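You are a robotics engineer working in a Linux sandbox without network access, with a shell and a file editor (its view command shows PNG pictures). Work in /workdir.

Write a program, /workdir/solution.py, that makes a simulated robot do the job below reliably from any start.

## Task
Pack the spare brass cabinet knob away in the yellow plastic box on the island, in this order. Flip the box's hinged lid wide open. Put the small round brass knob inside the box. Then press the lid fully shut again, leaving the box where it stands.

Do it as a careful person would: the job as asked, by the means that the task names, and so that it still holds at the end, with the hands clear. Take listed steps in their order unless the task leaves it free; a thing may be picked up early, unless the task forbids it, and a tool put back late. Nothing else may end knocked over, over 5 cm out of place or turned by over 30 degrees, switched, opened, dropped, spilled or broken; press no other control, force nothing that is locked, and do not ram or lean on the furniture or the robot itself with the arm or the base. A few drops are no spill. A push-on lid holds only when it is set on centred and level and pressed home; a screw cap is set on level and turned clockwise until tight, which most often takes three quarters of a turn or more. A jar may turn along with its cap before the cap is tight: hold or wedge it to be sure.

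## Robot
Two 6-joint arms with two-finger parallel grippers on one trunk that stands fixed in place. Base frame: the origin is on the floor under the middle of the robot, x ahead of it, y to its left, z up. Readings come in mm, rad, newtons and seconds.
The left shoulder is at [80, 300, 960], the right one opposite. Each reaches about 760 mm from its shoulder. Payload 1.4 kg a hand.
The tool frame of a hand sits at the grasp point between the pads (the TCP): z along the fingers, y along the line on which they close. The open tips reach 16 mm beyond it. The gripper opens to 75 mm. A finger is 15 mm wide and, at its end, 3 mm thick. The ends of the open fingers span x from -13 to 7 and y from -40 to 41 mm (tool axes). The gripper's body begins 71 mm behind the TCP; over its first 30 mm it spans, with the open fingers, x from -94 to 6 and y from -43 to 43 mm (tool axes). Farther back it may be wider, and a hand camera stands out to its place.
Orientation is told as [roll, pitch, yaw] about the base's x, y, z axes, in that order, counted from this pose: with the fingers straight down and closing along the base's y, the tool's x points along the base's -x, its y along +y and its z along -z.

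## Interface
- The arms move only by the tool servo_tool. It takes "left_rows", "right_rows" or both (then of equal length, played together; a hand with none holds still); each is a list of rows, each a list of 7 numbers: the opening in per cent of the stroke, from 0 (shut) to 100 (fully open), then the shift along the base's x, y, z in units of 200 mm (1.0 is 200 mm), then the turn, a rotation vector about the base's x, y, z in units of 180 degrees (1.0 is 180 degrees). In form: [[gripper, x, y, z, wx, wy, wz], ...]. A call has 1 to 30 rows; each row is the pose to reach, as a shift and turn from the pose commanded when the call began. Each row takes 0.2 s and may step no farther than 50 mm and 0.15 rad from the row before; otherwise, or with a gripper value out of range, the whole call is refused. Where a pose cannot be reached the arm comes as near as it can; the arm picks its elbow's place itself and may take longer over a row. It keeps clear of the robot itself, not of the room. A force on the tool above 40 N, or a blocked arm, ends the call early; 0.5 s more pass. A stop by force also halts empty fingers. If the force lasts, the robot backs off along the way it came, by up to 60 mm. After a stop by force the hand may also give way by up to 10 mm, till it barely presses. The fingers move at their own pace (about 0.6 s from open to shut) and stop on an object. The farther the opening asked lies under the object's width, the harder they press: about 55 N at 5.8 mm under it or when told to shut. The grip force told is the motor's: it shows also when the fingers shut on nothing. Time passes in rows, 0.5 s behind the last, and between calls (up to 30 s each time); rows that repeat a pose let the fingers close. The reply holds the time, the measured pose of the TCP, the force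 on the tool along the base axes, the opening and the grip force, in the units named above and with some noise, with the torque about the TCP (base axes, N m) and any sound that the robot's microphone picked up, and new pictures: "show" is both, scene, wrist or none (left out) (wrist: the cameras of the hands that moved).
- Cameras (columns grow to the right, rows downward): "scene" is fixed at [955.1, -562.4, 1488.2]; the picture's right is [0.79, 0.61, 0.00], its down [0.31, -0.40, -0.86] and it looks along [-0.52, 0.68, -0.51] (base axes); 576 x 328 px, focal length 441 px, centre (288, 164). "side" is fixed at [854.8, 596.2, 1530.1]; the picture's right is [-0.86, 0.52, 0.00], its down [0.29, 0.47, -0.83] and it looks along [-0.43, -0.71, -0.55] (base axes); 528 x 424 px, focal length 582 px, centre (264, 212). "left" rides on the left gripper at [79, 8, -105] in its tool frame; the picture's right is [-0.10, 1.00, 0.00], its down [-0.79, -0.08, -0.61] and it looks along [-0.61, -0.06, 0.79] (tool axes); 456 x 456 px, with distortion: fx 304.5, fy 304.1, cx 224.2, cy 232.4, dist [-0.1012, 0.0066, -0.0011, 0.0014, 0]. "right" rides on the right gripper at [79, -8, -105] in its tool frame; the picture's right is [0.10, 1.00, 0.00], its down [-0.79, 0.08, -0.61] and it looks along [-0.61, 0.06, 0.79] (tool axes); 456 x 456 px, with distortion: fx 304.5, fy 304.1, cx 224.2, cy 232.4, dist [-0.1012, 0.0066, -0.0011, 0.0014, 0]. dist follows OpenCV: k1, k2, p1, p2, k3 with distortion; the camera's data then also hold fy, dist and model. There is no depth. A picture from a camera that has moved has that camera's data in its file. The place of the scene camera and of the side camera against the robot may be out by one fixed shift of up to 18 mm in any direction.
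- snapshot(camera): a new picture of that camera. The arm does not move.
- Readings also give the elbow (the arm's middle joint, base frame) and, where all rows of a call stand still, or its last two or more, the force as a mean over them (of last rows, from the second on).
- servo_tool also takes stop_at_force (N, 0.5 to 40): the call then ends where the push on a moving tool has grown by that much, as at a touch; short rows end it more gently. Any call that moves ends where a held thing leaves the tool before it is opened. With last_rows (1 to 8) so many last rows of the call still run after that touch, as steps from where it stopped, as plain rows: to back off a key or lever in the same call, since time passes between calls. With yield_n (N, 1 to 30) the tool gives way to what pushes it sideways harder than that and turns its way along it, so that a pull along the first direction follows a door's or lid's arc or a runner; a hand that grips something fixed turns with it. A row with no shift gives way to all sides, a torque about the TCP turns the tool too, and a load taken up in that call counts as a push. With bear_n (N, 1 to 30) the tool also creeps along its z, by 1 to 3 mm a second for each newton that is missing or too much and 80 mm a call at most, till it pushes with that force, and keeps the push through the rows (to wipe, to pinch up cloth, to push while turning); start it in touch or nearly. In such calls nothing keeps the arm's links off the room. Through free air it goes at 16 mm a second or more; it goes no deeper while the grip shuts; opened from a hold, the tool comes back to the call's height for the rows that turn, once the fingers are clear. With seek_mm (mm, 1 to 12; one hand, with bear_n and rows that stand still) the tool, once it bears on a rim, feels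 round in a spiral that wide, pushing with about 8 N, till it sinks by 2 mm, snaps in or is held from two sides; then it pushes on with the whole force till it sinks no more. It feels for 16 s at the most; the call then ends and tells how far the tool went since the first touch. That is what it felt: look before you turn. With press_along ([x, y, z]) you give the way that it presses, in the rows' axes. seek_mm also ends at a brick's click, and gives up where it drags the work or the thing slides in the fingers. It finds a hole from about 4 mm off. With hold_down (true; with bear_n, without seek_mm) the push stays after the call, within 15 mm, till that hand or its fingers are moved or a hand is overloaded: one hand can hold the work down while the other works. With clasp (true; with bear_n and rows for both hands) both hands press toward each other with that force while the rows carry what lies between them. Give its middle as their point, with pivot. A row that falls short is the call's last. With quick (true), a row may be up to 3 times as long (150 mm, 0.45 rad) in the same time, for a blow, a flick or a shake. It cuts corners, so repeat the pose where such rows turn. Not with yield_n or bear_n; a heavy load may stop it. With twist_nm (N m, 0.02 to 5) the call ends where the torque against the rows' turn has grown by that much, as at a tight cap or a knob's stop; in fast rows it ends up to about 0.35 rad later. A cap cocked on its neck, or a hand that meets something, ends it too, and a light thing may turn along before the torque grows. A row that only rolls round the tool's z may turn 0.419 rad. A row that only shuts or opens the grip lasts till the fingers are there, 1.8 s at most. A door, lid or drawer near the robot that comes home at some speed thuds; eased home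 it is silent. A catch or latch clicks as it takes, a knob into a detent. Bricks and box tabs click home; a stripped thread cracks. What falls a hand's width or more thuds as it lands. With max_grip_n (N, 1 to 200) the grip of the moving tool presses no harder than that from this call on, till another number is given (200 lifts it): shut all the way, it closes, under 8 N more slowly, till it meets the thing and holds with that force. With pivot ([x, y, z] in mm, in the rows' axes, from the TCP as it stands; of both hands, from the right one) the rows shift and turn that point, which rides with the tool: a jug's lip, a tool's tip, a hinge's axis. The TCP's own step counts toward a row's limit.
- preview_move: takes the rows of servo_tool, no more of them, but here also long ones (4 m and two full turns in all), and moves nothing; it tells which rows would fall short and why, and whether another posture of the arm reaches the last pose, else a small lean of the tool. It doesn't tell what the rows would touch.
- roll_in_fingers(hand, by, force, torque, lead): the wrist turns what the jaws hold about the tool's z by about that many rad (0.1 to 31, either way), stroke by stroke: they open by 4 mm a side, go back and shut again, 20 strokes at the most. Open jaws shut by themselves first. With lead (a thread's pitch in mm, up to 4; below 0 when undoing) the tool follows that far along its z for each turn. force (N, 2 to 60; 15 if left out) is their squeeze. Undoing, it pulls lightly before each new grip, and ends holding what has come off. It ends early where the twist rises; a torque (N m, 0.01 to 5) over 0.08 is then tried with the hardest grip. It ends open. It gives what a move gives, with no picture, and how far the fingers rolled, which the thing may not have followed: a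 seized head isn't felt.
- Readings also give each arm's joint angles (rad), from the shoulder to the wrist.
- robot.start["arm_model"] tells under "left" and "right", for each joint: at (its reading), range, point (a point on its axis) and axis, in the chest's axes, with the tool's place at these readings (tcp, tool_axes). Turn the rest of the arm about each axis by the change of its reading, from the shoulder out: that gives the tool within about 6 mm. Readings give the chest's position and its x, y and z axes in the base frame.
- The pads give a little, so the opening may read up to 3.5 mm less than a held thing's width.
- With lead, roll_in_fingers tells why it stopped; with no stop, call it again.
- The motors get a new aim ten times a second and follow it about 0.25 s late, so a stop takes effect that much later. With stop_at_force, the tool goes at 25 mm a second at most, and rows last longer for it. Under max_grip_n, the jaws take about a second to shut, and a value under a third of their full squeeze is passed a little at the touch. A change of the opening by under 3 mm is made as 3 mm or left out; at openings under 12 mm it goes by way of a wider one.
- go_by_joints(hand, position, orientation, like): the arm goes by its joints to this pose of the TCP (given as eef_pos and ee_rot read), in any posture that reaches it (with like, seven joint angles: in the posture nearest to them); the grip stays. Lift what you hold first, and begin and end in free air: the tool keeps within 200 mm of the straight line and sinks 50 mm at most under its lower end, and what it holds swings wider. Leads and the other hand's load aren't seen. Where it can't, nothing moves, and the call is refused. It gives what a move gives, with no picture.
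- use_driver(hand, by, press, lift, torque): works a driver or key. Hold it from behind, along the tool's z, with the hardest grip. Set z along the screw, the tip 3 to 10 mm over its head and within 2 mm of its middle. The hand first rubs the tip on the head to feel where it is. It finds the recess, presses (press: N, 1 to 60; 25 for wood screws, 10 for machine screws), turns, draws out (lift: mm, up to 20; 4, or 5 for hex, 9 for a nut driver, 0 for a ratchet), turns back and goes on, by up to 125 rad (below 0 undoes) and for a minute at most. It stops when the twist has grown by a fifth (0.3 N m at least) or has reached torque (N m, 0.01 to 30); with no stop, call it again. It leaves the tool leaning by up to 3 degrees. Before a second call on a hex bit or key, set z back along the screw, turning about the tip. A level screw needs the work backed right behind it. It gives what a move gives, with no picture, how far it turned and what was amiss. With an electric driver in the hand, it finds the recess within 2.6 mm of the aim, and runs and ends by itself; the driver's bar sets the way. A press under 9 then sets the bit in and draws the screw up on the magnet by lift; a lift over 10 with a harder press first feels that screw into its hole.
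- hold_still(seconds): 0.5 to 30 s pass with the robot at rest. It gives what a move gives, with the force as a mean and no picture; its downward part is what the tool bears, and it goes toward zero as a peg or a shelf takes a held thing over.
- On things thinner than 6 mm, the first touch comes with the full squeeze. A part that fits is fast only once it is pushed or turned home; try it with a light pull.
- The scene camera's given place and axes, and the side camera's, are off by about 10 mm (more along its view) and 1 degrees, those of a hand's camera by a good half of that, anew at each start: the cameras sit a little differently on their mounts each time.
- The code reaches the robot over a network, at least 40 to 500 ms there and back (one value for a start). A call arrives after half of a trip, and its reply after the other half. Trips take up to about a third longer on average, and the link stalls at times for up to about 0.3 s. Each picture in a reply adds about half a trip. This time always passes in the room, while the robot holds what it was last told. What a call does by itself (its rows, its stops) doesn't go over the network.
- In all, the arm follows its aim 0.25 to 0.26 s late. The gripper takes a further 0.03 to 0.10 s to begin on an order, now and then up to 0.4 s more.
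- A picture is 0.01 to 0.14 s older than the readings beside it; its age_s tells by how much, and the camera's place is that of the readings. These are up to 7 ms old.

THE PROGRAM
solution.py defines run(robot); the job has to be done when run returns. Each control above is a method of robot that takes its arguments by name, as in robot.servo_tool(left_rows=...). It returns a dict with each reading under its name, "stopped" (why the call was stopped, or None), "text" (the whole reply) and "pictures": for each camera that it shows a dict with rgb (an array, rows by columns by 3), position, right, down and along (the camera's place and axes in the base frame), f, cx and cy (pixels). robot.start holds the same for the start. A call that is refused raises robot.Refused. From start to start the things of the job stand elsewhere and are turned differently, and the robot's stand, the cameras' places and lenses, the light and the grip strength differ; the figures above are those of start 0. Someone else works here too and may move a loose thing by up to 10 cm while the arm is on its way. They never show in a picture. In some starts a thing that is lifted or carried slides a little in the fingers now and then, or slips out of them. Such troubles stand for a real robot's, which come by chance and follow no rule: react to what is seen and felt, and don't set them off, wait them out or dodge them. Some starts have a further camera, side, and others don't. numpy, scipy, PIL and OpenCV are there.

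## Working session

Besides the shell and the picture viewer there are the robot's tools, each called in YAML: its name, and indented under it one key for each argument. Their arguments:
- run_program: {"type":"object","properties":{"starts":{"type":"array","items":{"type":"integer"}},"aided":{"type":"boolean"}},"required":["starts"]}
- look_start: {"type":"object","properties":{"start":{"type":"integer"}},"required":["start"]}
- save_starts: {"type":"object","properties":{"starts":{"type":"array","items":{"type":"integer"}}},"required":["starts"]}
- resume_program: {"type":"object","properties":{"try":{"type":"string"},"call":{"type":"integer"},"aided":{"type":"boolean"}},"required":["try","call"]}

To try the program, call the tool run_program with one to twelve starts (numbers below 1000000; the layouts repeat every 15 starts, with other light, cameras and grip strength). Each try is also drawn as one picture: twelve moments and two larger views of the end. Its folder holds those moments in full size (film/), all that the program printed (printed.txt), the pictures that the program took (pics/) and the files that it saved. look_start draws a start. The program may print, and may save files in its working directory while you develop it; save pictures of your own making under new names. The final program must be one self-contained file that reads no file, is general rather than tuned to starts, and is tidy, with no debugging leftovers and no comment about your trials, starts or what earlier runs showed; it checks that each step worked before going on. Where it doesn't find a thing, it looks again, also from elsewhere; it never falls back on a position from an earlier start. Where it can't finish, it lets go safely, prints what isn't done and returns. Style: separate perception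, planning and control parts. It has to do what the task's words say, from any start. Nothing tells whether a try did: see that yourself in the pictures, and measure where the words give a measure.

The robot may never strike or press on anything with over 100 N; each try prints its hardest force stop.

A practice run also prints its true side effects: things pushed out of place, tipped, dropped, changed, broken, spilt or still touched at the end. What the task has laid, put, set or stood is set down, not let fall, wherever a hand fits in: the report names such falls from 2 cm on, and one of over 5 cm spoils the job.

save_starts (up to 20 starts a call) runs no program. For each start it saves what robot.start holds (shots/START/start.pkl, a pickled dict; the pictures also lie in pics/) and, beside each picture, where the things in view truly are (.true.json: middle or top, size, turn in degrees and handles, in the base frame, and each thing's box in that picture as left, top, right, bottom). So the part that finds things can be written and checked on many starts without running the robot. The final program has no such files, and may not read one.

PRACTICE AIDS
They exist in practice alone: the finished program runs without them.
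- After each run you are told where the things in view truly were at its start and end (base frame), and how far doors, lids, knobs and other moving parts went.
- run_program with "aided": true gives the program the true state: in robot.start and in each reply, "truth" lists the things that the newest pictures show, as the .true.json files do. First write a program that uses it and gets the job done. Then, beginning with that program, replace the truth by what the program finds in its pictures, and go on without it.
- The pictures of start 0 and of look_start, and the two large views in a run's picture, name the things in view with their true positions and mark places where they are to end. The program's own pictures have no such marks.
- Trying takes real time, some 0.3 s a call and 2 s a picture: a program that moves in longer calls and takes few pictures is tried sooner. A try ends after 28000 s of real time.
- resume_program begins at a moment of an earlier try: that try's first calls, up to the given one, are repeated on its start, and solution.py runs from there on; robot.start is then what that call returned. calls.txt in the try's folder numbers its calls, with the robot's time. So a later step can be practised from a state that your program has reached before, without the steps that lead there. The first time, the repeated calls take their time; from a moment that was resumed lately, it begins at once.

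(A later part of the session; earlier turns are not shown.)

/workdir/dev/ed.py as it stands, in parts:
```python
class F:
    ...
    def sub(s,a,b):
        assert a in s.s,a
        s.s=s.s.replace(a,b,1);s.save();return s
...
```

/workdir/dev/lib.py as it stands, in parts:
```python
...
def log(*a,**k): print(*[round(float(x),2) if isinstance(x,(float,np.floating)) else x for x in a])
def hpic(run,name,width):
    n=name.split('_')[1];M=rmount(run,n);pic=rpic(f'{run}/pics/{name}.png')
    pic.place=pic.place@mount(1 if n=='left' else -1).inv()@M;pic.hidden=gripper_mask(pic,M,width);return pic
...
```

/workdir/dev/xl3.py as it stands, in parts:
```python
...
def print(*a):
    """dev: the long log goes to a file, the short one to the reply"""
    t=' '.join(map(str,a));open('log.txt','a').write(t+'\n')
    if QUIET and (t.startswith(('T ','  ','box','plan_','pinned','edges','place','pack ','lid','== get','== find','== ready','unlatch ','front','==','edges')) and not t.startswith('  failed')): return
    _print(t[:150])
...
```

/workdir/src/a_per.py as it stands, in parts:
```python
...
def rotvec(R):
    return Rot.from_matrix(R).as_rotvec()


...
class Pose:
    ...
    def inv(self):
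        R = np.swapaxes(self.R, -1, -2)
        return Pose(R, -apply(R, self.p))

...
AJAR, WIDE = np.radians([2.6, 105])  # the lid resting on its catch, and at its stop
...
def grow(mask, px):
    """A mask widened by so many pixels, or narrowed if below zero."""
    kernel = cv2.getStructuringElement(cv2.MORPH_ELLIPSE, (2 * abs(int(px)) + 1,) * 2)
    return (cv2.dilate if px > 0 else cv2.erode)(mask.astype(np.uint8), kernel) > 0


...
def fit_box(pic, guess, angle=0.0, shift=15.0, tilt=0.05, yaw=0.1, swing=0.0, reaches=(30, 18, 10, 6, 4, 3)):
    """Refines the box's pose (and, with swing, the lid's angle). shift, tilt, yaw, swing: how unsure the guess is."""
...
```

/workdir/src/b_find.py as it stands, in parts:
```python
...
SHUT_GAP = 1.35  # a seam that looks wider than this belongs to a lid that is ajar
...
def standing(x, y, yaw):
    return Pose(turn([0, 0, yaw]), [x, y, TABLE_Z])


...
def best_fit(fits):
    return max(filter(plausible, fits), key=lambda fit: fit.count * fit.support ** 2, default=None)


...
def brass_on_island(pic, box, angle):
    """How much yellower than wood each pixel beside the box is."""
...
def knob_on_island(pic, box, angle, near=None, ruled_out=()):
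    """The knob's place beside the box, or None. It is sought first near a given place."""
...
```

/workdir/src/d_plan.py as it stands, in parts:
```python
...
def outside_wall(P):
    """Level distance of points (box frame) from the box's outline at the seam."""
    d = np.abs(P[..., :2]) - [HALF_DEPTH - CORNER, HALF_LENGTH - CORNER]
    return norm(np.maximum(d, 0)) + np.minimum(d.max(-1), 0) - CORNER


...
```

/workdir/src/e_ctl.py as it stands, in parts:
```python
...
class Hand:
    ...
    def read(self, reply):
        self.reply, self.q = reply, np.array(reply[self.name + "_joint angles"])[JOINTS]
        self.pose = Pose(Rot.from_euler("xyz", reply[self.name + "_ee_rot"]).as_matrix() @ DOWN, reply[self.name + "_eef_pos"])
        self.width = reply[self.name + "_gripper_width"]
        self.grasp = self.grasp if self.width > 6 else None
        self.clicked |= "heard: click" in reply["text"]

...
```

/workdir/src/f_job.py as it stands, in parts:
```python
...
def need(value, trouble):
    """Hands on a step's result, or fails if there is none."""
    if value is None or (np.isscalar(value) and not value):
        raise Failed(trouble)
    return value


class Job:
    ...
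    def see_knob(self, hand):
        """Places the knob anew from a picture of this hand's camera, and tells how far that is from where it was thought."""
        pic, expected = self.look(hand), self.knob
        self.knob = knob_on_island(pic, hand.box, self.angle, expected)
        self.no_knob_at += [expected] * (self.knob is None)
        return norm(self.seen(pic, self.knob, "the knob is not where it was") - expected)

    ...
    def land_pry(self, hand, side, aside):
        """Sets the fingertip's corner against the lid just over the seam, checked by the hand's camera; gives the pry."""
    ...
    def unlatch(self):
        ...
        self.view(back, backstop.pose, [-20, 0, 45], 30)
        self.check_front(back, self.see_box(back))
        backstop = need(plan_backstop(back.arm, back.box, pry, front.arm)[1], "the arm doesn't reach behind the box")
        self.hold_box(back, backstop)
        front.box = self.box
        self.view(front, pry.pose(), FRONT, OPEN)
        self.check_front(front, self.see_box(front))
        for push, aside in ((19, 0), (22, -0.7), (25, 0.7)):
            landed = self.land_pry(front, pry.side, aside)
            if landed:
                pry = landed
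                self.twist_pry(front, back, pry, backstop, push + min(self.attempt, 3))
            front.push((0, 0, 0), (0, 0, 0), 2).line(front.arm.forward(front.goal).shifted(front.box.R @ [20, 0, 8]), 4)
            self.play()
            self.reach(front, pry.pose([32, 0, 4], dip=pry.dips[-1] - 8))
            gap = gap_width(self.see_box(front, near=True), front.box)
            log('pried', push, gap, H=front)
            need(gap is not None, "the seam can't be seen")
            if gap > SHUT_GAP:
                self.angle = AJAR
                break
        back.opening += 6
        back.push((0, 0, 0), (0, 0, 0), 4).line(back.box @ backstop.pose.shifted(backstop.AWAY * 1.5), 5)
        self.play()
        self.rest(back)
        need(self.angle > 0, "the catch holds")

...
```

```bash
cd /workdir; sed -n 300,360p src/f_job.py; cat src/b_find.py
```

```text
        self.play()
        for hand, way in pairs:
            hand.swing(hand.arm.solve(hand.box @ way.poses[3])).push((0, 0, 0), (0, 0, 0), 4)
            hand.line(hand.box @ way.poses[4], 4).line(hand.box @ way.poses[5], 12)
        self.play()
        log('slid', move.p, np.degrees(rotvec(move.R)[2]), [(round(float(w.rating), 1), w.places[2]) for _, w in pairs], H=hand)
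        self.put_box(goal)
        self.find_box()

    def ready_box(self):
        """Turns the box a little, or draws it nearer, if the arms can't work its lid where it stands."""
        now = ease(self.arms, self.box)
        log('  ease', now)
        if now < (0.2 if self.attempt < 2 else 0.5):
            need(self.knob is not None or self.find_knob(), "the knob is not to be seen")
            goal = plan_stand(self.arms, self.box, self.knob, self.edge)
            if goal or now < -1:
                self.slide_box(need(goal, "the arms don't reach the lid"))
                need(ease(self.arms, self.box) > 0.2, "the box hasn't come within reach")

    def way_home(self):
        """The next slide, in the box frame, toward where the box stood; None if it is about there, or if that isn't known."""
        if self.home and self.watched:
            now = facing_like(self.watched, self.box)
            move = now.inv() @ facing_like(self.home, now)
            log('  off', move.p, np.degrees(rotvec(move.R)[2]))
            if norm(move.p) > 20 or norm(rotvec(move.R)) > np.radians(8):
                return between(Pose(), move, 90, 0.75)[0]

    def restore_box(self):
        """Slides the box back to where it stood, if the work has shifted it."""
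        if not self.attempt:
            self.find_box()
        move = self.way_home()
        if move:
            self.slide_box(self.box @ move)
            need(not self.way_home(), "the box is not back in its place")
        self.rest()

    def hold_box(self, hand, backstop):
        """Sets the jaws on the box's back edge and presses the box onto the table."""
        self.home = self.home or self.watched
        self.reach(hand, backstop.pose.shifted(backstop.AWAY), backstop.opening)
        self.move(hand, backstop.pose.shifted([-5, 0, 6]), within=1.5)
        hand.point = backstop.wall
        hand.line(hand.box @ backstop.pose.shifted([1, 0, 4]), 2).line(hand.box @ backstop.pose.shifted([1.5, 0, -1]), 2)
        hand.push(*backstop.load(1.5, 8), 5)
        self.play()
        log('pinned', hand.box.inv() @ hand.pose @ hand.point - backstop.pose @ hand.point, H=hand)

    def land_pry(self, hand, side, aside):
        """Sets the fingertip's corner against the lid just over the seam, checked by the hand's camera; gives the pry."""
        pry = need(plan_pry(hand.arm, hand.box, side)[1], "the arm doesn't reach the catch")
        self.reach(hand, pry.pose([18, 0, 8]))
        self.see_box(hand, near=True)
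        pry = plan_pry(hand.arm, hand.box, side)[1] or pry
        self.move(hand, pry.pose([9, 0, 4]), within=2)
        self.see_box(hand, near=True)
        hand.point, wanted, trim = pry.corner, np.array([0, side * aside, 2]), np.zeros(3)
        for slack in np.linspace(0, 1, 7):
            self.move(hand, pry.pose(wanted + trim + [2.5, 0, 0]), within=0.7)


TABLE_Z = 890.0
AREA = (330, 800), (-560, 560)  # where on the island the things of the job are looked for
SHUT_GAP = 1.35  # a seam that looks wider than this belongs to a lid that is ajar
FAR = 650.0  # from farther than this a camera shows no fine detail
HALF_TURN = Pose(turn([0, 0, np.pi]))


def on_level(pic, pixels, z):
    """Where the rays through pixels meet a level plane."""
    d = pic.rays(pixels) @ pic.place.R.T
    return pic.place.p + d * ((z - pic.place.p[2]) / np.minimum(d[..., 2], -1e-3))[..., None]


def standing(x, y, yaw):
    return Pose(turn([0, 0, yaw]), [x, y, TABLE_Z])


def levelled(box, z=TABLE_Z):
    return standing(*box.p[:2], np.arctan2(box.R[1, 0], box.R[0, 0])).shifted([0, 0, z - TABLE_Z])


def facing_like(box, other):
    """A pose of the box, with front and back swapped if that makes it more like another."""
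    return box if box.R[:, 0] @ other.R[:, 0] > 0 else box @ HALF_TURN


def box_mask(pic, box, angle=0.0):
    """The pixels that the box covers."""
    seen = pic.place.inv() @ box
    bodies = [seen @ BASE, seen @ lid_pose(angle) @ LID]
    return pic.fill(*(cv2.convexHull(pic.pixels(X[X[:, 2] > 8]).astype(np.float32))[:, 0] for X in bodies if X[:, 2].max() > 20)) > 0


def yellow_patches(pic):
    """Yellow patches on the island that are large enough to be the box: their masks and rough places."""
    for level in (0.2, 0.13, 0.07):
        yellow = grow(grow((pic.yellow > level) & (pic.hidden == 0), -1), 2)
        _, labels, stats, centres = cv2.connectedComponentsWithStats(yellow.astype(np.uint8))
        for k in 1 + np.argsort(-stats[1:, cv2.CC_STAT_AREA])[:6]:
            middle = on_level(pic, centres[k], TABLE_Z + 42)
            size = stats[k, cv2.CC_STAT_AREA] * (norm(middle - pic.place.p) / pic.f[0]) ** 2
            if 6000 < size < 90000 and all(low < v < high for v, (low, high) in zip(middle, AREA)):
                yield labels == k, middle


def plausible(fit):
    """Whether enough edges match, and the picture is yellow, save for glare, where an open lid would stand."""
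    if fit is None or fit.support < 0.45:
        return False
    pic = fit.pic
    yellow = (pic.yellow > 0.05) | (pic.chroma[..., 1] < -0.8)
    lid = box_mask(pic, fit.pose, fit.angle) & ~box_mask(pic, fit.pose) & (pic.hidden == 0) & (yellow | (pic.colour[..., 1] < 235))
    return fit.angle < 1 or (lid.sum() > 50 and yellow[lid].mean() > 0.6)


def best_fit(fits):
    return max(filter(plausible, fits), key=lambda fit: fit.count * fit.support ** 2, default=None)


def search_box(pic, angle=0.0):
    """Finds the box anywhere on the island by its colour and outline. When it is shut, front and back may be swapped."""
    fits = []
    for patch, middle in yellow_patches(pic):
        def overlap(x):
            mask = box_mask(pic, standing(*x), angle) & (pic.hidden == 0)
            return (mask & patch).sum() / (mask | patch).sum()

        moves = np.vstack([np.zeros(3), np.eye(3), -np.eye(3)]) * [1, 1, 0.012]
        guesses = [np.r_[middle[:2], yaw] for yaw in np.radians(np.arange(0, 360 if angle > 0.3 else 180, 15))]
        for size, kept in ((40, 4), (40, 4), (25, 3), (25, 2), (15, 2), (10, 1), (6, 1), (3, 1)):
            guesses = [max(x + size * moves, key=overlap) for x in sorted(guesses, key=overlap)[-kept:]]
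        if overlap(guesses[0]) > 0.5:
            far = norm(middle - pic.place.p) > FAR
            fit = fit_box(pic, standing(*guesses[0]), angle, **(dict(tilt=0.015, reaches=(10, 6, 4, 3, 3)) if far else dict(shift=30)))
            if fit and not far and fit.support < 0.8:
                fit = fit_box(pic, fit.pose, angle)
            if fit and fit.support > 0.55:
                fits.append(fit)
                if fit.support > 0.8:
                    break
    return best_fit(fits)


def patch_on(pic, body, x, ys, zs):
    """The logarithm of the colours on an upright patch of a body, rows by z and columns by y."""
    y, z = np.meshgrid(ys, zs)
    return np.log(pic.sample(pic.colour, pic.pixels(pic.place.inv() @ body @ np.stack([x + 0 * y, y, z], -1))) + 8)


def facing(pic, box, side):
    """How squarely a camera sees the box's front (side 1) or back (side -1), and how many pixels a millimetre there spans."""
    eye = box.inv() @ pic.place.p - [side * HALF_DEPTH, 0, 35]
    return side * unit(eye)[0], pic.f[0] / norm(eye)


def front_vote(pic, box):
    """Above zero if the pose has the box's front right, below if it is swapped: only the front has a catch plate."""
    side = np.sign((box.inv() @ pic.place.p)[0])
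    square, scale = facing(pic, box, side)
    line = patch_on(pic, box, side * HALF_DEPTH, np.arange(-46, 47), np.arange(25, 35)).mean(0)
    edges = np.array([line[k - 8:k - 1].mean(0) - line[k + 2:k + 9].mean(0) for k in range(12, 81)])
    if square < 0.25 or np.isnan(edges).any() or (line[:, 1] - line[:, 2]).min() < 0.15:
        return 0.0
    contrast = max(norm(edges[k] - edges[k + 50]) - norm(edges[k] + edges[k + 50]) / 2 for k in range(19)) / 2
    return side * min(square * scale, 1.0) * np.clip((contrast - 0.14) / 0.07, -1, 1)


def gap_width(pic, box):
    """The width of the dark gap between lid and base beside the lip, or None where it can't be seen well."""
    square, scale = facing(pic, box, 1)
    light = np.exp(patch_on(pic, box, HALF_DEPTH, np.r_[-78:-44, 45:79], np.arange(35, 60, 0.5))[..., :2].mean(-1))
    light = light[:, np.isfinite(light).all(0)]
    if square < 0.25 or square * scale < 0.4 or light.shape[1] < 15:
        return None
    closed = cv2.morphologyEx(light, cv2.MORPH_CLOSE, np.ones((21, 1), np.uint8))
    return float(np.median(np.maximum(0.95 - light / closed, 0).sum(0)) * 0.5)


def brass_on_island(pic, box, angle):
    """How much yellower than wood each pixel beside the box is."""
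    covered, distance = box_mask(pic, box, angle), norm(box.p - pic.place.p)
    if distance > FAR:
        labels = cv2.connectedComponents(((pic.yellow > 0.2) | covered).astype(np.uint8))[1]
        covered = np.isin(labels, labels[covered])
    return np.where(grow(covered, 4 * pic.f[0] / distance + 2), np.nan, -(pic.chroma[..., 1] + 1.3 * pic.chroma[..., 0]))


def brass_in_box(pic, box):
    """How much redder or paler than the plastic each pixel inside the open box is, and how sharply it is shaded."""
    opening = (pic.fill(pic.pixels(pic.place.inv() @ box @ ring(SEAM_Z, 4))) > 0) & (pic.hidden == 0)
    red, blue, light = np.moveaxis(pic.chroma - (np.median(pic.chroma[opening], 0) if opening.any() else 0), -1, 0)
    blur = 3 * pic.f[0] / norm(pic.place.p - box.p)
    smooth = gaussian_filter(light * opening, blur) / np.maximum(gaussian_filter(1.0 * opening, blur), 1e-3)
    brass = 2.5 * np.maximum(red, 0) + np.clip(0.6 * blue - 0.15, 0, 0.4)
    return np.where(opening, brass, np.nan), np.minimum(2 * np.abs(light - smooth), 0.3)


def search_knob(pic, brass, surface, area):
    """The likeliest places of the knob in an area of a surface's own frame, with their strength, best first."""
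    xs, ys = (np.arange(low - 44, high + 44, 2.0) for low, high in area)
    places = surface @ np.stack(np.meshgrid(xs, ys, [9], indexing="ij"), -1)[:, :, 0]
    X = pic.place.inv() @ places
    plan = pic.sample(brass, pic.pixels(X))
    seen = (np.isfinite(plan) & (X[..., 2] > 50)).astype(np.float32)
    plan = (np.nan_to_num(plan) * seen).astype(np.float32)

    def mean(kernel, least):
        share = cv2.filter2D(seen, -1, kernel / kernel.sum())
        return np.where(share > least, cv2.filter2D(plan, -1, kernel / kernel.sum()) / np.maximum(share, 0.01), np.nan)

    u, v = np.meshgrid(*[np.arange(-44, 45, 2.0)] * 2)
    r, sector = np.hypot(u, v), np.round(np.arctan2(v, u) / (np.pi / 4)) % 8
    around = np.sort(np.nan_to_num([mean(1.0 * ((r > 28) & (r < 44) & (sector == k)), 0.4) for k in range(8)], nan=-9), 0)
    strength = np.nan_to_num(mean(1.0 * (r < 13), 0.6) - around[-2]) * (around[-3] > -9)
    strength, places = strength[22:-22, 22:-22], places[22:-22, 22:-22]
    peaks = np.argwhere((strength == cv2.dilate(strength, np.ones((31, 31)))) & (strength > 0.05))
    return sorted(((strength[i, j], places[i, j] - [0, 0, 9]) for i, j in peaks), key=lambda peak: -peak[0])


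def knob_extents(pic, brass, place):
    """Directions in the picture, how far the brass patch at a place extends in each, and the knob's radius in pixels."""
    X = pic.place.inv() @ (place + [0, 0, 10])
    centre, radius = pic.pixels(X), 16 * pic.f[0] / max(X[2], 60)
    v, u = np.indices(brass.shape)
    off, brass = np.hypot(u - centre[0], v - centre[1]) / radius, np.where(pic.hidden > 0, np.nan, brass)
    near, around = (off < 0.8) & np.isfinite(brass), (off > 1.8) & (off < 3) & np.isfinite(brass)
    if near.sum() < 30 or around.sum() < 30:
        return None
    ground, metal = np.median(brass[around]), np.percentile(brass[near], 70)
    mask = grow(grow((np.nan_to_num(brass, nan=-9) > ground + min(0.45 * (metal - ground), 0.2)) & (off < 2.2), -1), 1)
    count, labels = cv2.connectedComponents(grow(mask, 2).astype(np.uint8))
    if metal < ground + 0.15 or count < 2:
        return None
    pixels = np.argwhere(mask & (labels == 1 + np.bincount(labels[near], minlength=count)[1:].argmax()))[:, ::-1]
    directions = turn(np.arange(32)[:, None] * [0, 0, np.pi / 16])[:, :2, 0]
    extents = pixels @ directions.T
    free = np.isfinite(pic.sample(brass, pixels[extents.argmax(0)] + 3 * directions))
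    return (directions[free], extents.max(0)[free] + 0.5, radius) if free.sum() >= 12 else None


def fit_knob(pic, brass, place):
    """The knob's place from its outline in a close picture; None if it isn't there. A lying knob counts as a lower one."""
    outline_seen = knob_extents(pic, brass, place)
    if outline_seen is None:
        return None
    directions, extents, radius = outline_seen

    def fit(pose, penalty):
        def moved(x):
            return Pose(turn(x[3:]) @ pose.R, pose.p + x[:3])

        def misses(x):
            model = (pic.pixels(pic.place.inv() @ moved(x) @ KNOB) @ directions.T).max(0)
            return np.r_[(model - extents) * 16 / radius, x / [60, 60, 6, 0.05, 0.05, 0.5]]

        result = least_squares(misses, np.zeros(6), loss="soft_l1", x_scale=[1, 1, 1, 0.03, 0.03, 0.03], max_nfev=25)
        return result.cost / len(extents) + penalty, moved(result.x)

    fits = [fit(Pose(p=place), 0)]
    if fits[0][0] > 0.2:
        fits += [fit(Pose(turn([np.pi, 0, 0]), place + [0, 0, 26]), 0.15)]
        fits += [fit(holding(turn([0, 0, a]) @ turn([0, 1.95, 0]), [0, 0, 9], place + [0, 0, 13]), 0.15) for a in np.arange(6) * np.pi / 3]
    cost, pose = min(fits, key=lambda pair: pair[0])
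    VERBOSE and log('  knob fit', fits[0][0], cost, pose.p, pose.R[2, 2], len(extents))
    if cost < 0.8:
        return np.r_[(pose @ [0, 0, 7])[:2], (pose @ KNOB)[:, 2].min() - 5 * (abs(pose.R[2, 2]) < 0.8)]


def knob_on_island(pic, box, angle, near=None, ruled_out=()):
    """The knob's place beside the box, or None. It is sought first near a given place."""
    brass = brass_on_island(pic, box, angle)
    peaks = search_knob(pic, brass, Pose(p=(0, 0, TABLE_Z if near is None else near[2])), AREA)
    log('  peaks', [(round(float(a), 2), p) for a, p in peaks[:2]]) if near is None else None
    if norm(pic.place.p - box.p) > FAR:
        places = [place for strength, place in peaks if strength > 0.25]
        return next((place for place in places if all(norm(place - wrong) > 5 for wrong in ruled_out)), None)
    places = [place for strength, place in peaks[:4] if strength > 0.2]
    for place in places if near is None else sorted(places, key=lambda place: norm(place - near)) + [near]:
        found = fit_knob(pic, brass, place)
        if found is not None:
            return found


def knob_in_box(pic, box):
    """The knob's place on the open box's floor, in the box frame, or None."""
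    brass, shading = brass_in_box(pic, box)
    for strength, place in search_knob(pic, brass + shading, box.shifted([0, 0, FLOOR]), ((-58, 58), (-96, 96)))[:1]:
        log('  inside', strength, box.inv() @ place)
        if strength > 0.21:
            found = fit_knob(pic, brass, place)
            place = box.inv() @ (place if found is None or norm(found - place) > 30 else found)
            return np.clip(place, [-46, -82, FLOOR - 5], [46, 82, FLOOR])


def find_edge(pics):
    """The x of the island's edge, where its top begins behind the yellower front face; infinite if it isn't seen."""
    xs, found = np.arange(280.0, 540, 2), [(0.03, np.inf)]
    for pic in pics:
        X = pic.place.inv() @ np.stack(np.meshgrid(xs, np.arange(-500, 500, 5), [TABLE_Z], indexing="ij"), -1)[:, :, 0]
        blue = np.where(X[..., 2] > 50, pic.sample(pic.chroma[..., 1], pic.pixels(X)), np.nan)
        steps = np.stack([blue[k:k + 6].mean(0) - blue[k - 6:k].mean(0) for k in range(6, len(xs) - 6)])
        found += zip(np.nansum(steps, 1) / (np.isfinite(steps).sum(1) + 10), xs[6:])
    return max(found)[1]


def fit_lid(pic, box):
    """Fits the box where it was, with its lid down or wide open, whichever the picture shows."""
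    return best_fit([fit_box(pic, box), fit_box(pic, box, WIDE, swing=0.1)])


def locate_box(pic, last):
    """Finds the box, with its lid down or wide open: about where it was last seen, or else anywhere."""
    if last is None:
        return search_box(pic)
    fit = fit_lid(pic, last)
    return fit if fit and fit.support > 0.78 else best_fit([fit, search_box(pic), search_box(pic, WIDE)])
```

```bash
cd /workdir; cat dev/s41.py; cat dev/lib.py; cat dev/final.py; cat dev/mk.sh
```

```text
exec(open('/workdir/dev/lib.py').read())
run='runs/074_start83';b=standing(453,-7,np.radians(21-90));k=np.array([490,-121,890.])
for n in ('106_right','110_right','112_right','115_right'):
    pic=hpic(run,n,48);f=fit_box(pic,b,WIDE)
    print(n,knob_on_island(pic,b,WIDE,k))
import pickle,json,glob,time,sys
for f in sorted(glob.glob('/workdir/src/[a-d]_*.py')): exec(open(f).read())
np.set_printoptions(suppress=True,precision=2,linewidth=200)
def load(s):
    d=pickle.load(open(f'/workdir/shots/{s}/start.pkl','rb'));T={}
    for f in glob.glob(f'/workdir/shots/{s}/pics/*.true.json'):
        for t in json.load(open(f))['things']: T[t['name']]=t
    b=T['lunch box'];return d,Pose(turn([0,0,np.radians(b['yaw']-90)]),b['centre'][:2]+[890.]),T
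def rpic(f):
    d=json.load(open(f[:-4]+'.json'));d['rgb']=cv2.imread(f)[...,::-1];return Picture(d)
def rmount(run,name):
    f=sorted(glob.glob(f'{run}/pics/*_{name}.png'))[1];return find_mount(rpic(f),1 if name=="left" else -1,75)
def log(*a,**k): print(*[round(float(x),2) if isinstance(x,(float,np.floating)) else x for x in a])
def hpic(run,name,width):
    n=name.split('_')[1];M=rmount(run,n);pic=rpic(f'{run}/pics/{name}.png')
    pic.place=pic.place@mount(1 if n=='left' else -1).inv()@M;pic.hidden=gripper_mask(pic,M,width);return pic
VERBOSE=1
import glob,re
s=''.join(open(f).read() for f in sorted(glob.glob('/workdir/src/[a-z]_*.py')))
s=''.join(l for l in s.splitlines(True) if not re.match(r'\s*(VERBOSE and )?log\w*\(',l))
assert 'VERBOSE' not in s and 'truth' not in s
open('/workdir/solution.py','w').write(s)
cat src/[a-z]_*.py dev/xl3.py dev/$1.py > solution.py
```

```bash
cd /workdir; cat dev/xl3.py | head -70; grep -l "pried" runs/07[234]*/log.txt | head -3; sed -n 1,60p runs/074_start81/log.txt 2>/dev/null | cut -c1-220
```

```text
np.set_printoptions(suppress=True,precision=1,linewidth=200)
def things(r):
    t=r.get('truth') or []
    if isinstance(t,dict): t=t['things']
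    return {x['name']:x for x in t}
def tbox(r):
    b=things(r)['lunch box'];return Pose(turn([0,0,np.radians(b['yaw']-90)]),b['centre'][:2]+[890.])
B0=[];K0=[];VERBOSE=0
def tr(r):
    T=things(r);o=''
    if 'lunch box' in T:
        b=T['lunch box'];v=np.array(b['centre']+[b['yaw']],float)
        if not B0: B0.append(v)
        d=v-B0[0];o+=f" |box {d[0]:.0f},{d[1]:.0f},{d[2]:.0f} {(d[3]+180)%360-180:.0f}d"+(f" t{b['tilt']}" if b['tilt'] else '')
    if 'brass cabinet knob' in T:
        k=T['brass cabinet knob'];v=np.array(k['centre']+[k['tilt']],float)
        if not K0 or norm(v-K0[-1])>1.5: K0.append(v);o+=' knob %d,%d,%d t%d'%tuple(v)
    if 'lunch box lid' in T: o+=f" lid {T['lunch box lid']['now']}"
    return o
def extra(r): return [ln[:90] for ln in r['text'].split('\n') if ln and not ln.startswith(('stop','left_','right_','chest','t:','left joints','right joints'))]
def wrench(H):
    qc=H.arm.solve(H.command);pose,P,A=H.arm.chain(H.q);J=np.cross(A,pose@H.point-P)/1000
    tau=STIFFNESS*(qc-H.q);w=1/(STIFFNESS*FRICTION)
    return np.linalg.lstsq(J*w[:,None],tau*w,rcond=None)[0]
def lead(h): return round(norm(h.command.p-h.pose.p))
def lid_now(H): return things(H.reply)['lunch box lid']['now']
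def log(*a,H=None):
    print(*[round(float(x),2) if isinstance(x,(float,np.floating)) else x for x in a],*([tr(H.reply),*extra(H.reply)] if H else []))
def log_fit(h,F):
    if F is None: print('  NO FIT',h.name);return
    d=h.box.inv()@F.pose
    if F.support<0.62 or VERBOSE: print('  fit',h.name[0],'%.2f'%F.support,F.count,d.p,np.degrees(rotvec(d.R)),'%.1f'%np.degrees(F.angle))
def preview(*hands):
    rows={h.name+'_rows':[[float(np.clip(o/0.75,0,100)),*((p.p-h.command.p)/200).tolist(),*(rotvec(p.R@h.command.R.T)/np.pi).tolist()] for p,o in h.rows[:30]] for h in hands}
    t=hands[0].robot.preview_move(**rows)['text']
    if not t.startswith('every row'): print('  PV',t[:250].replace('\n',' '))
def log_box(tag,b,h,*a):
    try:
        t=tbox(h.reply);e=t.inv()@b;log(tag,(b.p-t.p)[:2],np.degrees(rotvec(e.R)[2]),*a)
    except KeyError: log(tag,b.p,*a)
_print=print
def print(*a):
    """dev: the long log goes to a file, the short one to the reply"""
    t=' '.join(map(str,a));open('log.txt','a').write(t+'\n')
    if QUIET and (t.startswith(('T ','  ','box','plan_','pinned','edges','place','pack ','lid','== get','== find','== ready','unlatch ','front','==','edges')) and not t.startswith('  failed')): return
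    _print(t[:150])
QUIET=1
def log_short(r,n,moving):
    for l in r['text'].split('\n'):
        if 'out of reach' in l: print('SHORT',r['t'],n,[h.name for h in moving],l[:5],l[52:])
_log_short=log_short
def log_short(r,n,moving):
    _log_short(r,n,moving)
    with open('trace.txt','a') as f:
        for h in moving:
            c=h.rows[min(n,len(h.rows))-1][0];end=len(h.rows)<=n
            qc=h.arm.solve(c)
            f.write(f"{r['t']:.1f} {h.name[0]} n{n} cmd-pose {c.p-h.pose.p} "+(f"goal-pose {h.arm.forward(h.goal).p-h.pose.p} " if end else '')+f"qc-q {np.round((qc-h.q)*1000).astype(int)} F {np.array(r[h.name+'_wrist_force'])} q {np.round(h.q,2).tolist()} {tr(r)}\n")
runs/072_start37/log.txt
runs/072_start43/log.txt
runs/072_start60/log.txt
edges 356.0
== get_ready 2.2
box [2.  9.1] 0.24 0.88 79 0.39 0.0
box [  0.5 -13.2] -0.95 0.92 110 0.75 0.0
== find_box 7.4
  ease 0.98
== ready_box 7.4
  peaks [(0.43, array([ 486., -142.,  890.])), (0.06, array([714., 558., 890.]))]
  closer [ 478.3 -142.3  890. ] [ 478.3 -142.3  890. ] True
== ready_knob 15.2
unlatch left 1 57.0 13.0 44.0
pinned [ 0.8 -0.8 -3.9]  |box 0,0,1 0d lid -0.0
  miss [ 0.4 -0.2 -1.9] 21.0 13.0  |box 0,0,1 0d lid -0.0
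  miss [ 0.3  2.4 -0.7] 21.0 13.0  |box 0,0,1 0d lid -0.0
  miss [ 0.1  2.9 -0.5] 21.0 13.0  |box 1,0,1 -1d lid -0.0
  miss [ 0.3  1.  -1.2] 21.0 13.0  |box 2,0,1 -1d lid -0.0
pried 19 0.59  |box -7,4,1 6d lid -0.0
  miss [ 0.5  0.4 -1.9] 21.0 13.0  |box -7,4,1 6d lid -0.0
  miss [ 0.7  0.9 -1.2] 21.0 13.0  |box -7,4,1 6d lid -0.0
pried 22 0.56  |box -19,11,1 17d lid -0.0
  miss [ 0.3 -0.1 -1.6] 21.0 13.0  |box -19,10,1 17d lid -0.0
  fit l 0.08 15 [-11.6  -7.7 -14. ] [ 0.5  0.3 -0.3] 0.0
open_lid: the box is not where it was
  failed  |box -41,7,1 38d lid -0.0
box [ 0.4 12.8] 0.94 0.87 78 2.0 0.0
box [  0.  -12.1] -0.88 0.97 138 2.0 0.0
  ease 0.9
plan_opening left 2.2
lid 0.0 0.76  |box -44,5,0 36d lid -0.0
unlatch left 1 57.0 13.0 44.0
pinned [ 1.   0.4 -5.8]  |box -44,6,1 36d lid -0.0
  miss [ 0.3  0.6 -1.4] 21.0 13.0  |box -45,6,1 36d lid -0.0
pried 19 0.49  |box -49,8,1 38d lid -0.0
  miss [ 0.3  1.5 -1.2] 21.0 13.0  |box -49,8,1 38d lid -0.0
  miss [ 0.3  1.6 -1.4] 21.0 13.0  |box -49,8,1 38d lid -0.0
  miss [ 0.5 -0.3 -2.1] 21.0 13.0  |box -49,8,1 38d lid -0.0
pried 22 0.47  |box -52,9,1 38d lid -0.0
  miss [ 0.4  1.4 -1.1] 21.0 13.0  |box -52,9,1 38d lid -0.0
  miss [ 0.3  0.6 -0.9] 21.0 13.0  |box -52,9,1 38d lid -0.0
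pried 25 3.62  |box -60,14,1 35d lid 2.5
plan_opening left 2.2
lid 0.0 3.8  |box -60,14,1 35d lid 2.6
  lifted  |box -56,11,1 35d lid 11.1
  swung  |box -56,11,1 35d lid 105.0
lid 108.28 0.05  |box -56,11,1 35d lid 105.0
== open_lid 302.4
  closer [ 474.  -129.2  890. ] [ 474.  -129.2  890. ] True
pack right 3.0
pack_knob: the box is not where it was
  failed  |box -56,11,1 35d lid 105.0
box [ 3.1 10.5] -2.59 0.95 60 2.0 1.83
box [  0.3 -13.8] -1.91 0.71 100 2.0 1.83
  closer [ 476.7 -144.   890. ] [ 476.7 -144.   890. ] True
pack right 2.99
  at knob [ 1.   0.5 18.2]  |box -56,16,1 36d lid 104.2
  at knob [ 0.6  1.9 -0.7]  |box -56,18,1 36d lid 105.0
  grip 16.1  |box -56,18,1 36d lid 105.0
place 1.84
pack_knob: dev drop
  failed  |box -56,18,1 36d lid 105.0 heard: thud
```

```bash
cd /workdir; cat > dev/e1.py <<'E'
exec(open('dev/ed.py').read())
f=F('f_job.py')
f.sub('''            landed = self.land_pry(front, pry.side, aside)
            if landed:
''','''            landed, before = self.land_pry(front, pry.side, aside), front.box
            if landed:
''')
f.sub('''            log('pried', push, gap, H=front)
            need(gap is not None, "the seam can't be seen")
            if gap > SHUT_GAP:
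                self.angle = AJAR
                break
''','''            log('pried', push, gap, np.degrees(rotvec(before.R.T @ front.box.R)[2]), H=front)
            self.angle = AJAR if need(gap is not None, "the seam can't be seen") and gap > SHUT_GAP else 0.0
            if self.angle or abs(rotvec(before.R.T @ front.box.R)[2]) > np.radians(3.5):  # a box that has turned is held anew
                break
''')
E
python3 dev/e1.py; python3 dev/s41.py; python3 dev/mm.py 074_start83 4 400 106_right 110_right 112_right 115_right
```

```text
  knob fit 0.09 0.09 [ 485.6  -131.78  890.91] 1.0 32
106_right [ 485.73 -131.76  890.7 ]
  knob fit 1.05 0.69 [ 471.91 -175.65  950.27] -0.98 21
110_right [ 473.21 -176.03  923.12]
  knob fit 1.46 0.59 [ 480.4  -157.41  938.4 ] -0.37 20
112_right [ 478.83 -163.74  915.99]
  knob fit 0.28 0.28 [ 492.59 -112.8   874.27] 1.0 32
115_right [ 492.78 -112.54  873.77]
```

View /workdir/dev/m.png

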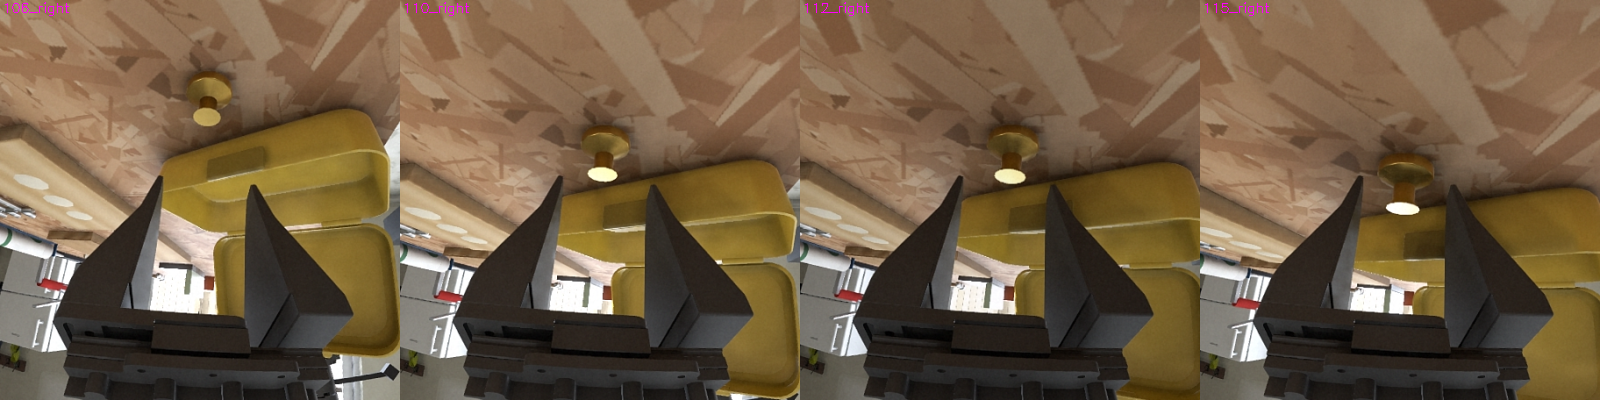

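```bash
cd /workdir; sed -n 95,175p src/a_per.py; cat > dev/s42.py <<'E'
exec(open('/workdir/dev/lib.py').read())
run='runs/074_start83';b=standing(453,-7,np.radians(21-90));k=np.array([490,-121,890.])
out=[]
for n,(u,v) in (('106_right',(236,132)),('110_right',(231,197)),('112_right',(239,200)),('115_right',(230,237))):
    pic=hpic(run,n,48);f=fit_box(pic,b,WIDE)
    print(n,pic.colour[v,u],pic.chroma[v,u],f.support)
    br=brass_on_island(pic,f.pose,WIDE)
    print(br[v,u],knob_on_island(pic,f.pose,WIDE,k))
    im=np.where(np.isnan(br)[...,None],[255,0,0],np.clip(np.nan_to_num(br)*200+60,0,255)[...,None]*np.ones(3)).astype(np.uint8)
    out.append(im)
cv2.imwrite('/workdir/dev/m.png',np.hstack(out))
E
python3 dev/s42.py
```

```text
    k = np.searchsorted(s, t, side="right") - 1
    d = unit(loop[k + 1] - loop[k])
    return loop[k] + d * (t - s[k])[:, None], d


BASE = np.vstack([ring(*level) for level in BASE_PROFILE])
LID = np.vstack([ring(*level) for level in LID_PROFILE])
SEAM, SEAM_DIR = resample(ring(SEAM_Z, 0, 13), 3.5)


def lid_pose(angle):
    R = turn([0, -angle, 0])
    return Pose(R, HINGE - R @ HINGE)


# The knob's outline as (height, radius), standing on its head.
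KNOB_PROFILE = [(0, 11), (1.5, 14.8), (4, 16), (6, 15.8), (26, 8.5)]
KNOB = np.array([(r * np.cos(a), r * np.sin(a), z) for z, r in KNOB_PROFILE for a in np.arange(32) * np.pi / 16])

# Tool frame: the outline of a finger as (x, distance from its pad, z).
FINGER_EDGE = np.array([(6.5, 21.9, -45), (6.5, 9, -14.3), (6.5, 3, 16), (6.5, 1.1, 16), (-6.2, 0.1, 16), (-48, 1.9, -35)])


# ----------------------------------------------------------------------------------------------------------------
# Perception: pictures in, places out
# ----------------------------------------------------------------------------------------------------------------

class Picture:
    """A picture with its lens, its place and the colour maps that the finders use."""

    def __init__(self, data):
        self.rgb = np.asarray(data["rgb"])
        axes = np.array([data["right"], data["down"], data["along"]], float).T
        self.place = Pose(Rot.from_matrix(axes).as_matrix(), data["position"])
        self.f = np.array([data["f"], data.get("fy", data["f"])], float)
        self.centre = np.array([data["cx"], data["cy"]], float) - 0.5
        self.dist = np.array(data.get("dist", np.zeros(5)), float)
        self.size = np.array(self.rgb.shape[1::-1])
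        self.colour = cv2.GaussianBlur(self.rgb.astype(np.float32), (0, 0), 0.6)
        r, g, b = np.moveaxis(cv2.GaussianBlur(self.colour, (0, 0), 0.6) + 6, -1, 0)
        self.yellow = (g - b - 1.5 * np.maximum(r - g, 0) - 2 * np.maximum(g - r, 0)) / np.maximum(r, g)
        self.chroma = np.stack([np.log(r / g), np.log(b / g), np.log(g)], -1)
        self.light = np.log(self.colour[..., :2].mean(-1) + 8)
        self.hidden = np.zeros(self.rgb.shape[:2], np.uint8)

    def pixels(self, points):
        """Pixels of points given in the camera's frame."""
        u = np.clip(points[..., :2] / np.maximum(points[..., 2:], 5), -20, 20)
        k1, k2, p1, p2 = self.dist[:4]
        x, y = u[..., 0], u[..., 1]
        r2 = np.minimum(x * x + y * y, 2.5)
        d = np.stack([2 * p1 * x * y + p2 * (r2 + 2 * x * x), p1 * (r2 + 2 * y * y) + 2 * p2 * x * y], -1)
        return (u * (1 + k1 * r2 + k2 * r2 * r2)[..., None] + d) * self.f + self.centre

    def rays(self, pixels):
        """Directions, with unit depth in the camera's frame, of pixels."""
        pixels = np.asarray(pixels, float)
        u = np.concatenate([(pixels - self.centre) / self.f, np.ones(pixels.shape[:-1] + (1,))], -1)
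        for _ in range(6):
            u[..., :2] += (pixels - self.pixels(u * 100)) / self.f
        return u

    def sample(self, image, pixels):
        """Values of a map at pixels; NaN outside the picture and behind the gripper."""
        if image.ndim == 3:
            return np.stack([self.sample(image[..., k], pixels) for k in range(image.shape[2])], -1)
        at = [pixels[..., 1], pixels[..., 0]]
        values = map_coordinates(image, at, order=1, cval=np.nan)
        return np.where(map_coordinates(self.hidden, at, order=0) > 0, np.nan, values)

    def fill(self, *outlines):
        mask = np.zeros(self.rgb.shape[:2], np.uint8)
        for outline in outlines:
            cv2.fillPoly(mask, [np.round(outline).astype(np.int32)], 1)
        return mask

    def hide(self, centres, radii):
        """Marks the pixels behind these balls (base frame) as hidden."""
        X = self.place.inv() @ centres
        for x, pixel, r in zip(X, self.pixels(X), radii):
            if x[2] > max(r, 0.4 * norm(x)):
106_right [184.92 158.83  86.56] [ 0.15 -0.57  5.1 ] 0.8860759493670886
  knob fit 0.09 0.09 [ 485.6  -131.83  890.94] 1.0 32
0.38312358 [ 485.73 -131.8   890.74]
110_right [253.94 254.49 201.69] [-0.   -0.23  5.56] 0.9402985074626866
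  knob fit 0.09 0.09 [ 488.55 -126.94  885.24] 1.0 26
0.22805384 [ 488.57 -126.99  885.15]
112_right [246.76 242.37 187.37] [ 0.02 -0.25  5.51] 0.9405940594059405
  knob fit 0.05 0.05 [ 487.62 -124.49  885.33] 1.0 24
0.22600414 [ 487.77 -124.54  885.08]
115_right [254.03 254.17 246.67] [-0.   -0.03  5.56] 0.7951807228915663
  knob fit 0.3 0.3 [ 492.14 -115.21  876.25] 1.0 27
nan [ 492.08 -114.92  875.79]
```

View /workdir/dev/m.png

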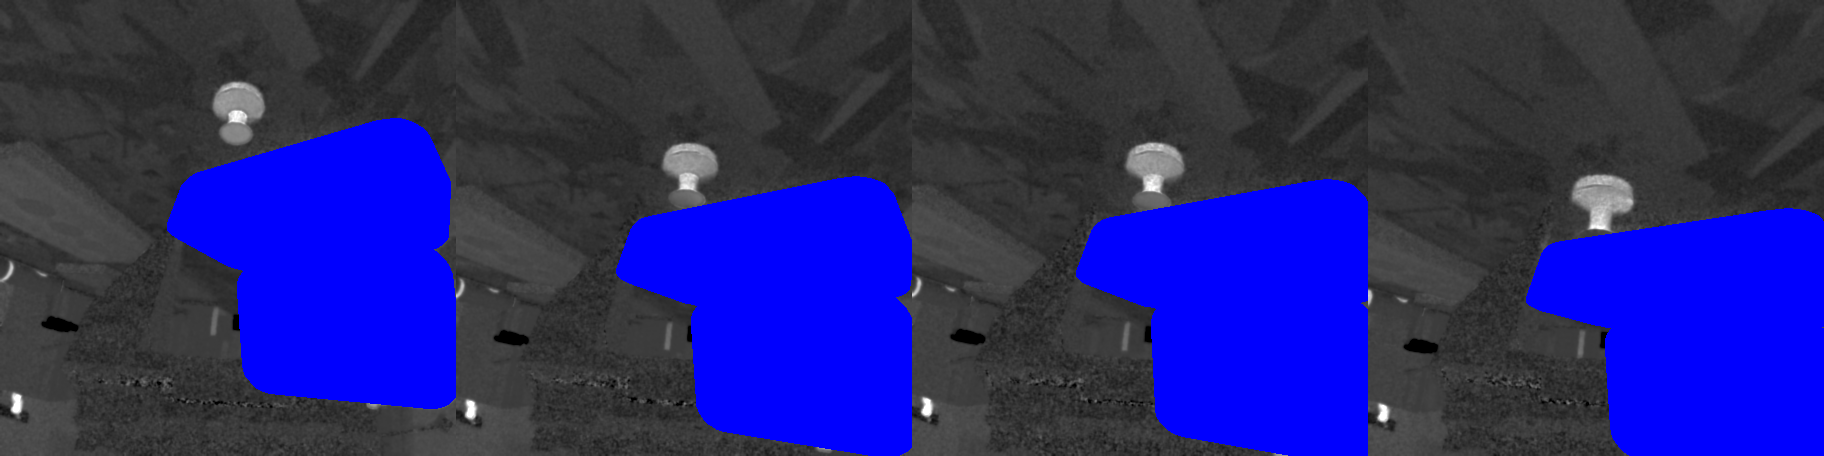

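```bash
cd /workdir; cat > dev/e2.py <<'E'
exec(open('dev/ed.py').read())
f=F('b_find.py')
f.sub('''    mask = grow(grow((np.nan_to_num(brass, nan=-9) > ground + min(0.45 * (metal - ground), 0.2)) & (off < 2.2), -1), 1)
''','''    glare = (pic.colour[..., 1] > 225) & np.isfinite(brass) & (np.percentile(pic.colour[around, 1], 95) < 200)
    mask = (np.nan_to_num(brass, nan=-9) > ground + min(0.45 * (metal - ground), 0.2)) | glare
    mask = grow(grow(mask & (off < 2.2), -1), 1)
''')
f=F('f_job.py')
f.sub('''        self.knob = knob_on_island(pic, hand.box, self.angle, expected)
''','''        beside = outside_wall(hand.box.inv() @ expected) < 80 and best_fit([fit_box(pic, hand.box, self.angle, tilt=0.02, yaw=0.04)])
        self.knob = knob_on_island(pic, beside.pose if beside else hand.box, self.angle, expected)
''')
E
python3 dev/e2.py; python3 dev/s42.py; grep -n "class Fit" -A8 src/a_per.py; grep -n "def outside_wall" -A8 src/*.py; tail -40 runs/074_start83/log.txt | cut -c1-150
```

```text
106_right [184.92 158.83  86.56] [ 0.15 -0.57  5.1 ] 0.8860759493670886
  knob fit 0.09 0.09 [ 485.6  -131.83  890.94] 1.0 32
0.38312358 [ 485.73 -131.8   890.74]
110_right [253.94 254.49 201.69] [-0.   -0.23  5.56] 0.9402985074626866
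  knob fit 0.09 0.09 [ 487.91 -129.5   887.76] 1.0 27
0.22805384 [ 488.   -129.59  887.56]
112_right [246.76 242.37 187.37] [ 0.02 -0.25  5.51] 0.9405940594059405
  knob fit 0.06 0.06 [ 487.32 -125.67  886.51] 1.0 24
0.22600414 [ 487.5  -125.75  886.2 ]
115_right [254.03 254.17 246.67] [-0.   -0.03  5.56] 0.7951807228915663
  knob fit 0.1 0.1 [ 489.85 -122.76  882.96] 1.0 21
nan [ 490.11 -122.86  882.52]
248:class Fit:
249-    """The box as a picture shows it. count points of its edges match the picture, which is the share support of them."""
250-
251-    def __init__(self, pic, pose, angle, count, support):
252-        self.pic, self.pose, self.angle, self.count, self.support = pic, pose, angle, count, support
253-
254-
255-def box_edges(pic, seen, angle, reach):
256-    """Matches the box's outline and seam with the picture: model points, directions, on-lid flags and rays."""
src/d_plan.py:53:def outside_wall(P):
src/d_plan.py-54-    """Level distance of points (box frame) from the box's outline at the seam."""
src/d_plan.py-55-    d = np.abs(P[..., :2]) - [HALF_DEPTH - CORNER, HALF_LENGTH - CORNER]
src/d_plan.py-56-    return norm(np.maximum(d, 0)) + np.minimum(d.max(-1), 0) - CORNER
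src/d_plan.py-57-
src/d_plan.py-58-
src/d_plan.py-59-def box_distance(P, angle=0.0):
src/d_plan.py-60-    """Distance of points (box frame) from the box with its lid at an angle; a wide open box is hollow."""
src/d_plan.py-61-    distances = []
  failed  |box -1,1,1 0d lid 105.0
box [ 7.8 14. ] -1.85 0.91 93 2.0 1.83
box [ 6.7 -1.1] -2.07 0.87 77 2.0 1.83
  closer [ 492.7 -124.6  890. ] [ 492.7 -124.6  890. ] True
pack right 3.14
  at knob [-2.6 -3.8 20.2]  |box -1,1,1 0d lid 105.0
pack_knob: the knob has moved
  failed  |box -1,1,1 0d lid 105.0
box [ 7.8 13.9] -1.88 0.89 91 2.0 1.83
box [ 5.9 -1.5] -1.95 0.79 71 2.0 1.83
  closer [ 490.4 -125.2  890. ] [ 490.4 -125.2  890. ] True
pack left 2.46
pack_knob: the arm doesn't reach the knob
  failed  |box -1,1,1 0d lid 105.0
box [ 7.7 13.9] -1.93 0.9 92 2.0 1.83
box [ 6.3 -1.7] -2.11 0.83 75 2.0 1.83
  closer [ 492.7 -124.8  890. ] [ 492.7 -124.8  890. ] True
pack right 3.14
  at knob [-3.1 -1.  18.9]  |box -1,1,1 0d lid 105.0
  at knob [-2.3 -3.2 -0.8]  |box -1,1,1 0d lid 105.0
  at knob [ 1.3 -2.1  1.3]  |box -1,1,1 0d lid 105.0
  grip 16.2  |box -1,1,1 0d lid 105.0
place 2.14
  down 16.2  |box -1,1,1 0d lid 105.0
  inside 0.4 [-4.1  0.2  3. ]
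== pack_knob 463.8
plan_closing left 2.04
  tipped  |box -1,1,1 0d lid 2.6
plan_pressing right 1.32
lid 0.0 3.13  |box -1,1,1 0d lid 2.6
  press 12 [-1.  -1.5 -0.2]  |box -1,1,1 0d lid 2.5
  press 17 [-0.4  0.7 -1.3]  |box -1,1,1 -1d lid -0.0 heard: click
plan_opening right 1.9
lid 0.0 None  |box -1,1,1 -1d lid -0.0
== shut_lid 537.4
box [11.   8.1] -0.61 0.91 74 2.0 0.0
box [ 6.4 -3.8] -0.51 0.95 133 2.0 0.0
  off [-2.5 -0.5  0. ] 0.77
== restore_box 546.5
Done: the knob is in the box and the lid is latched.
```

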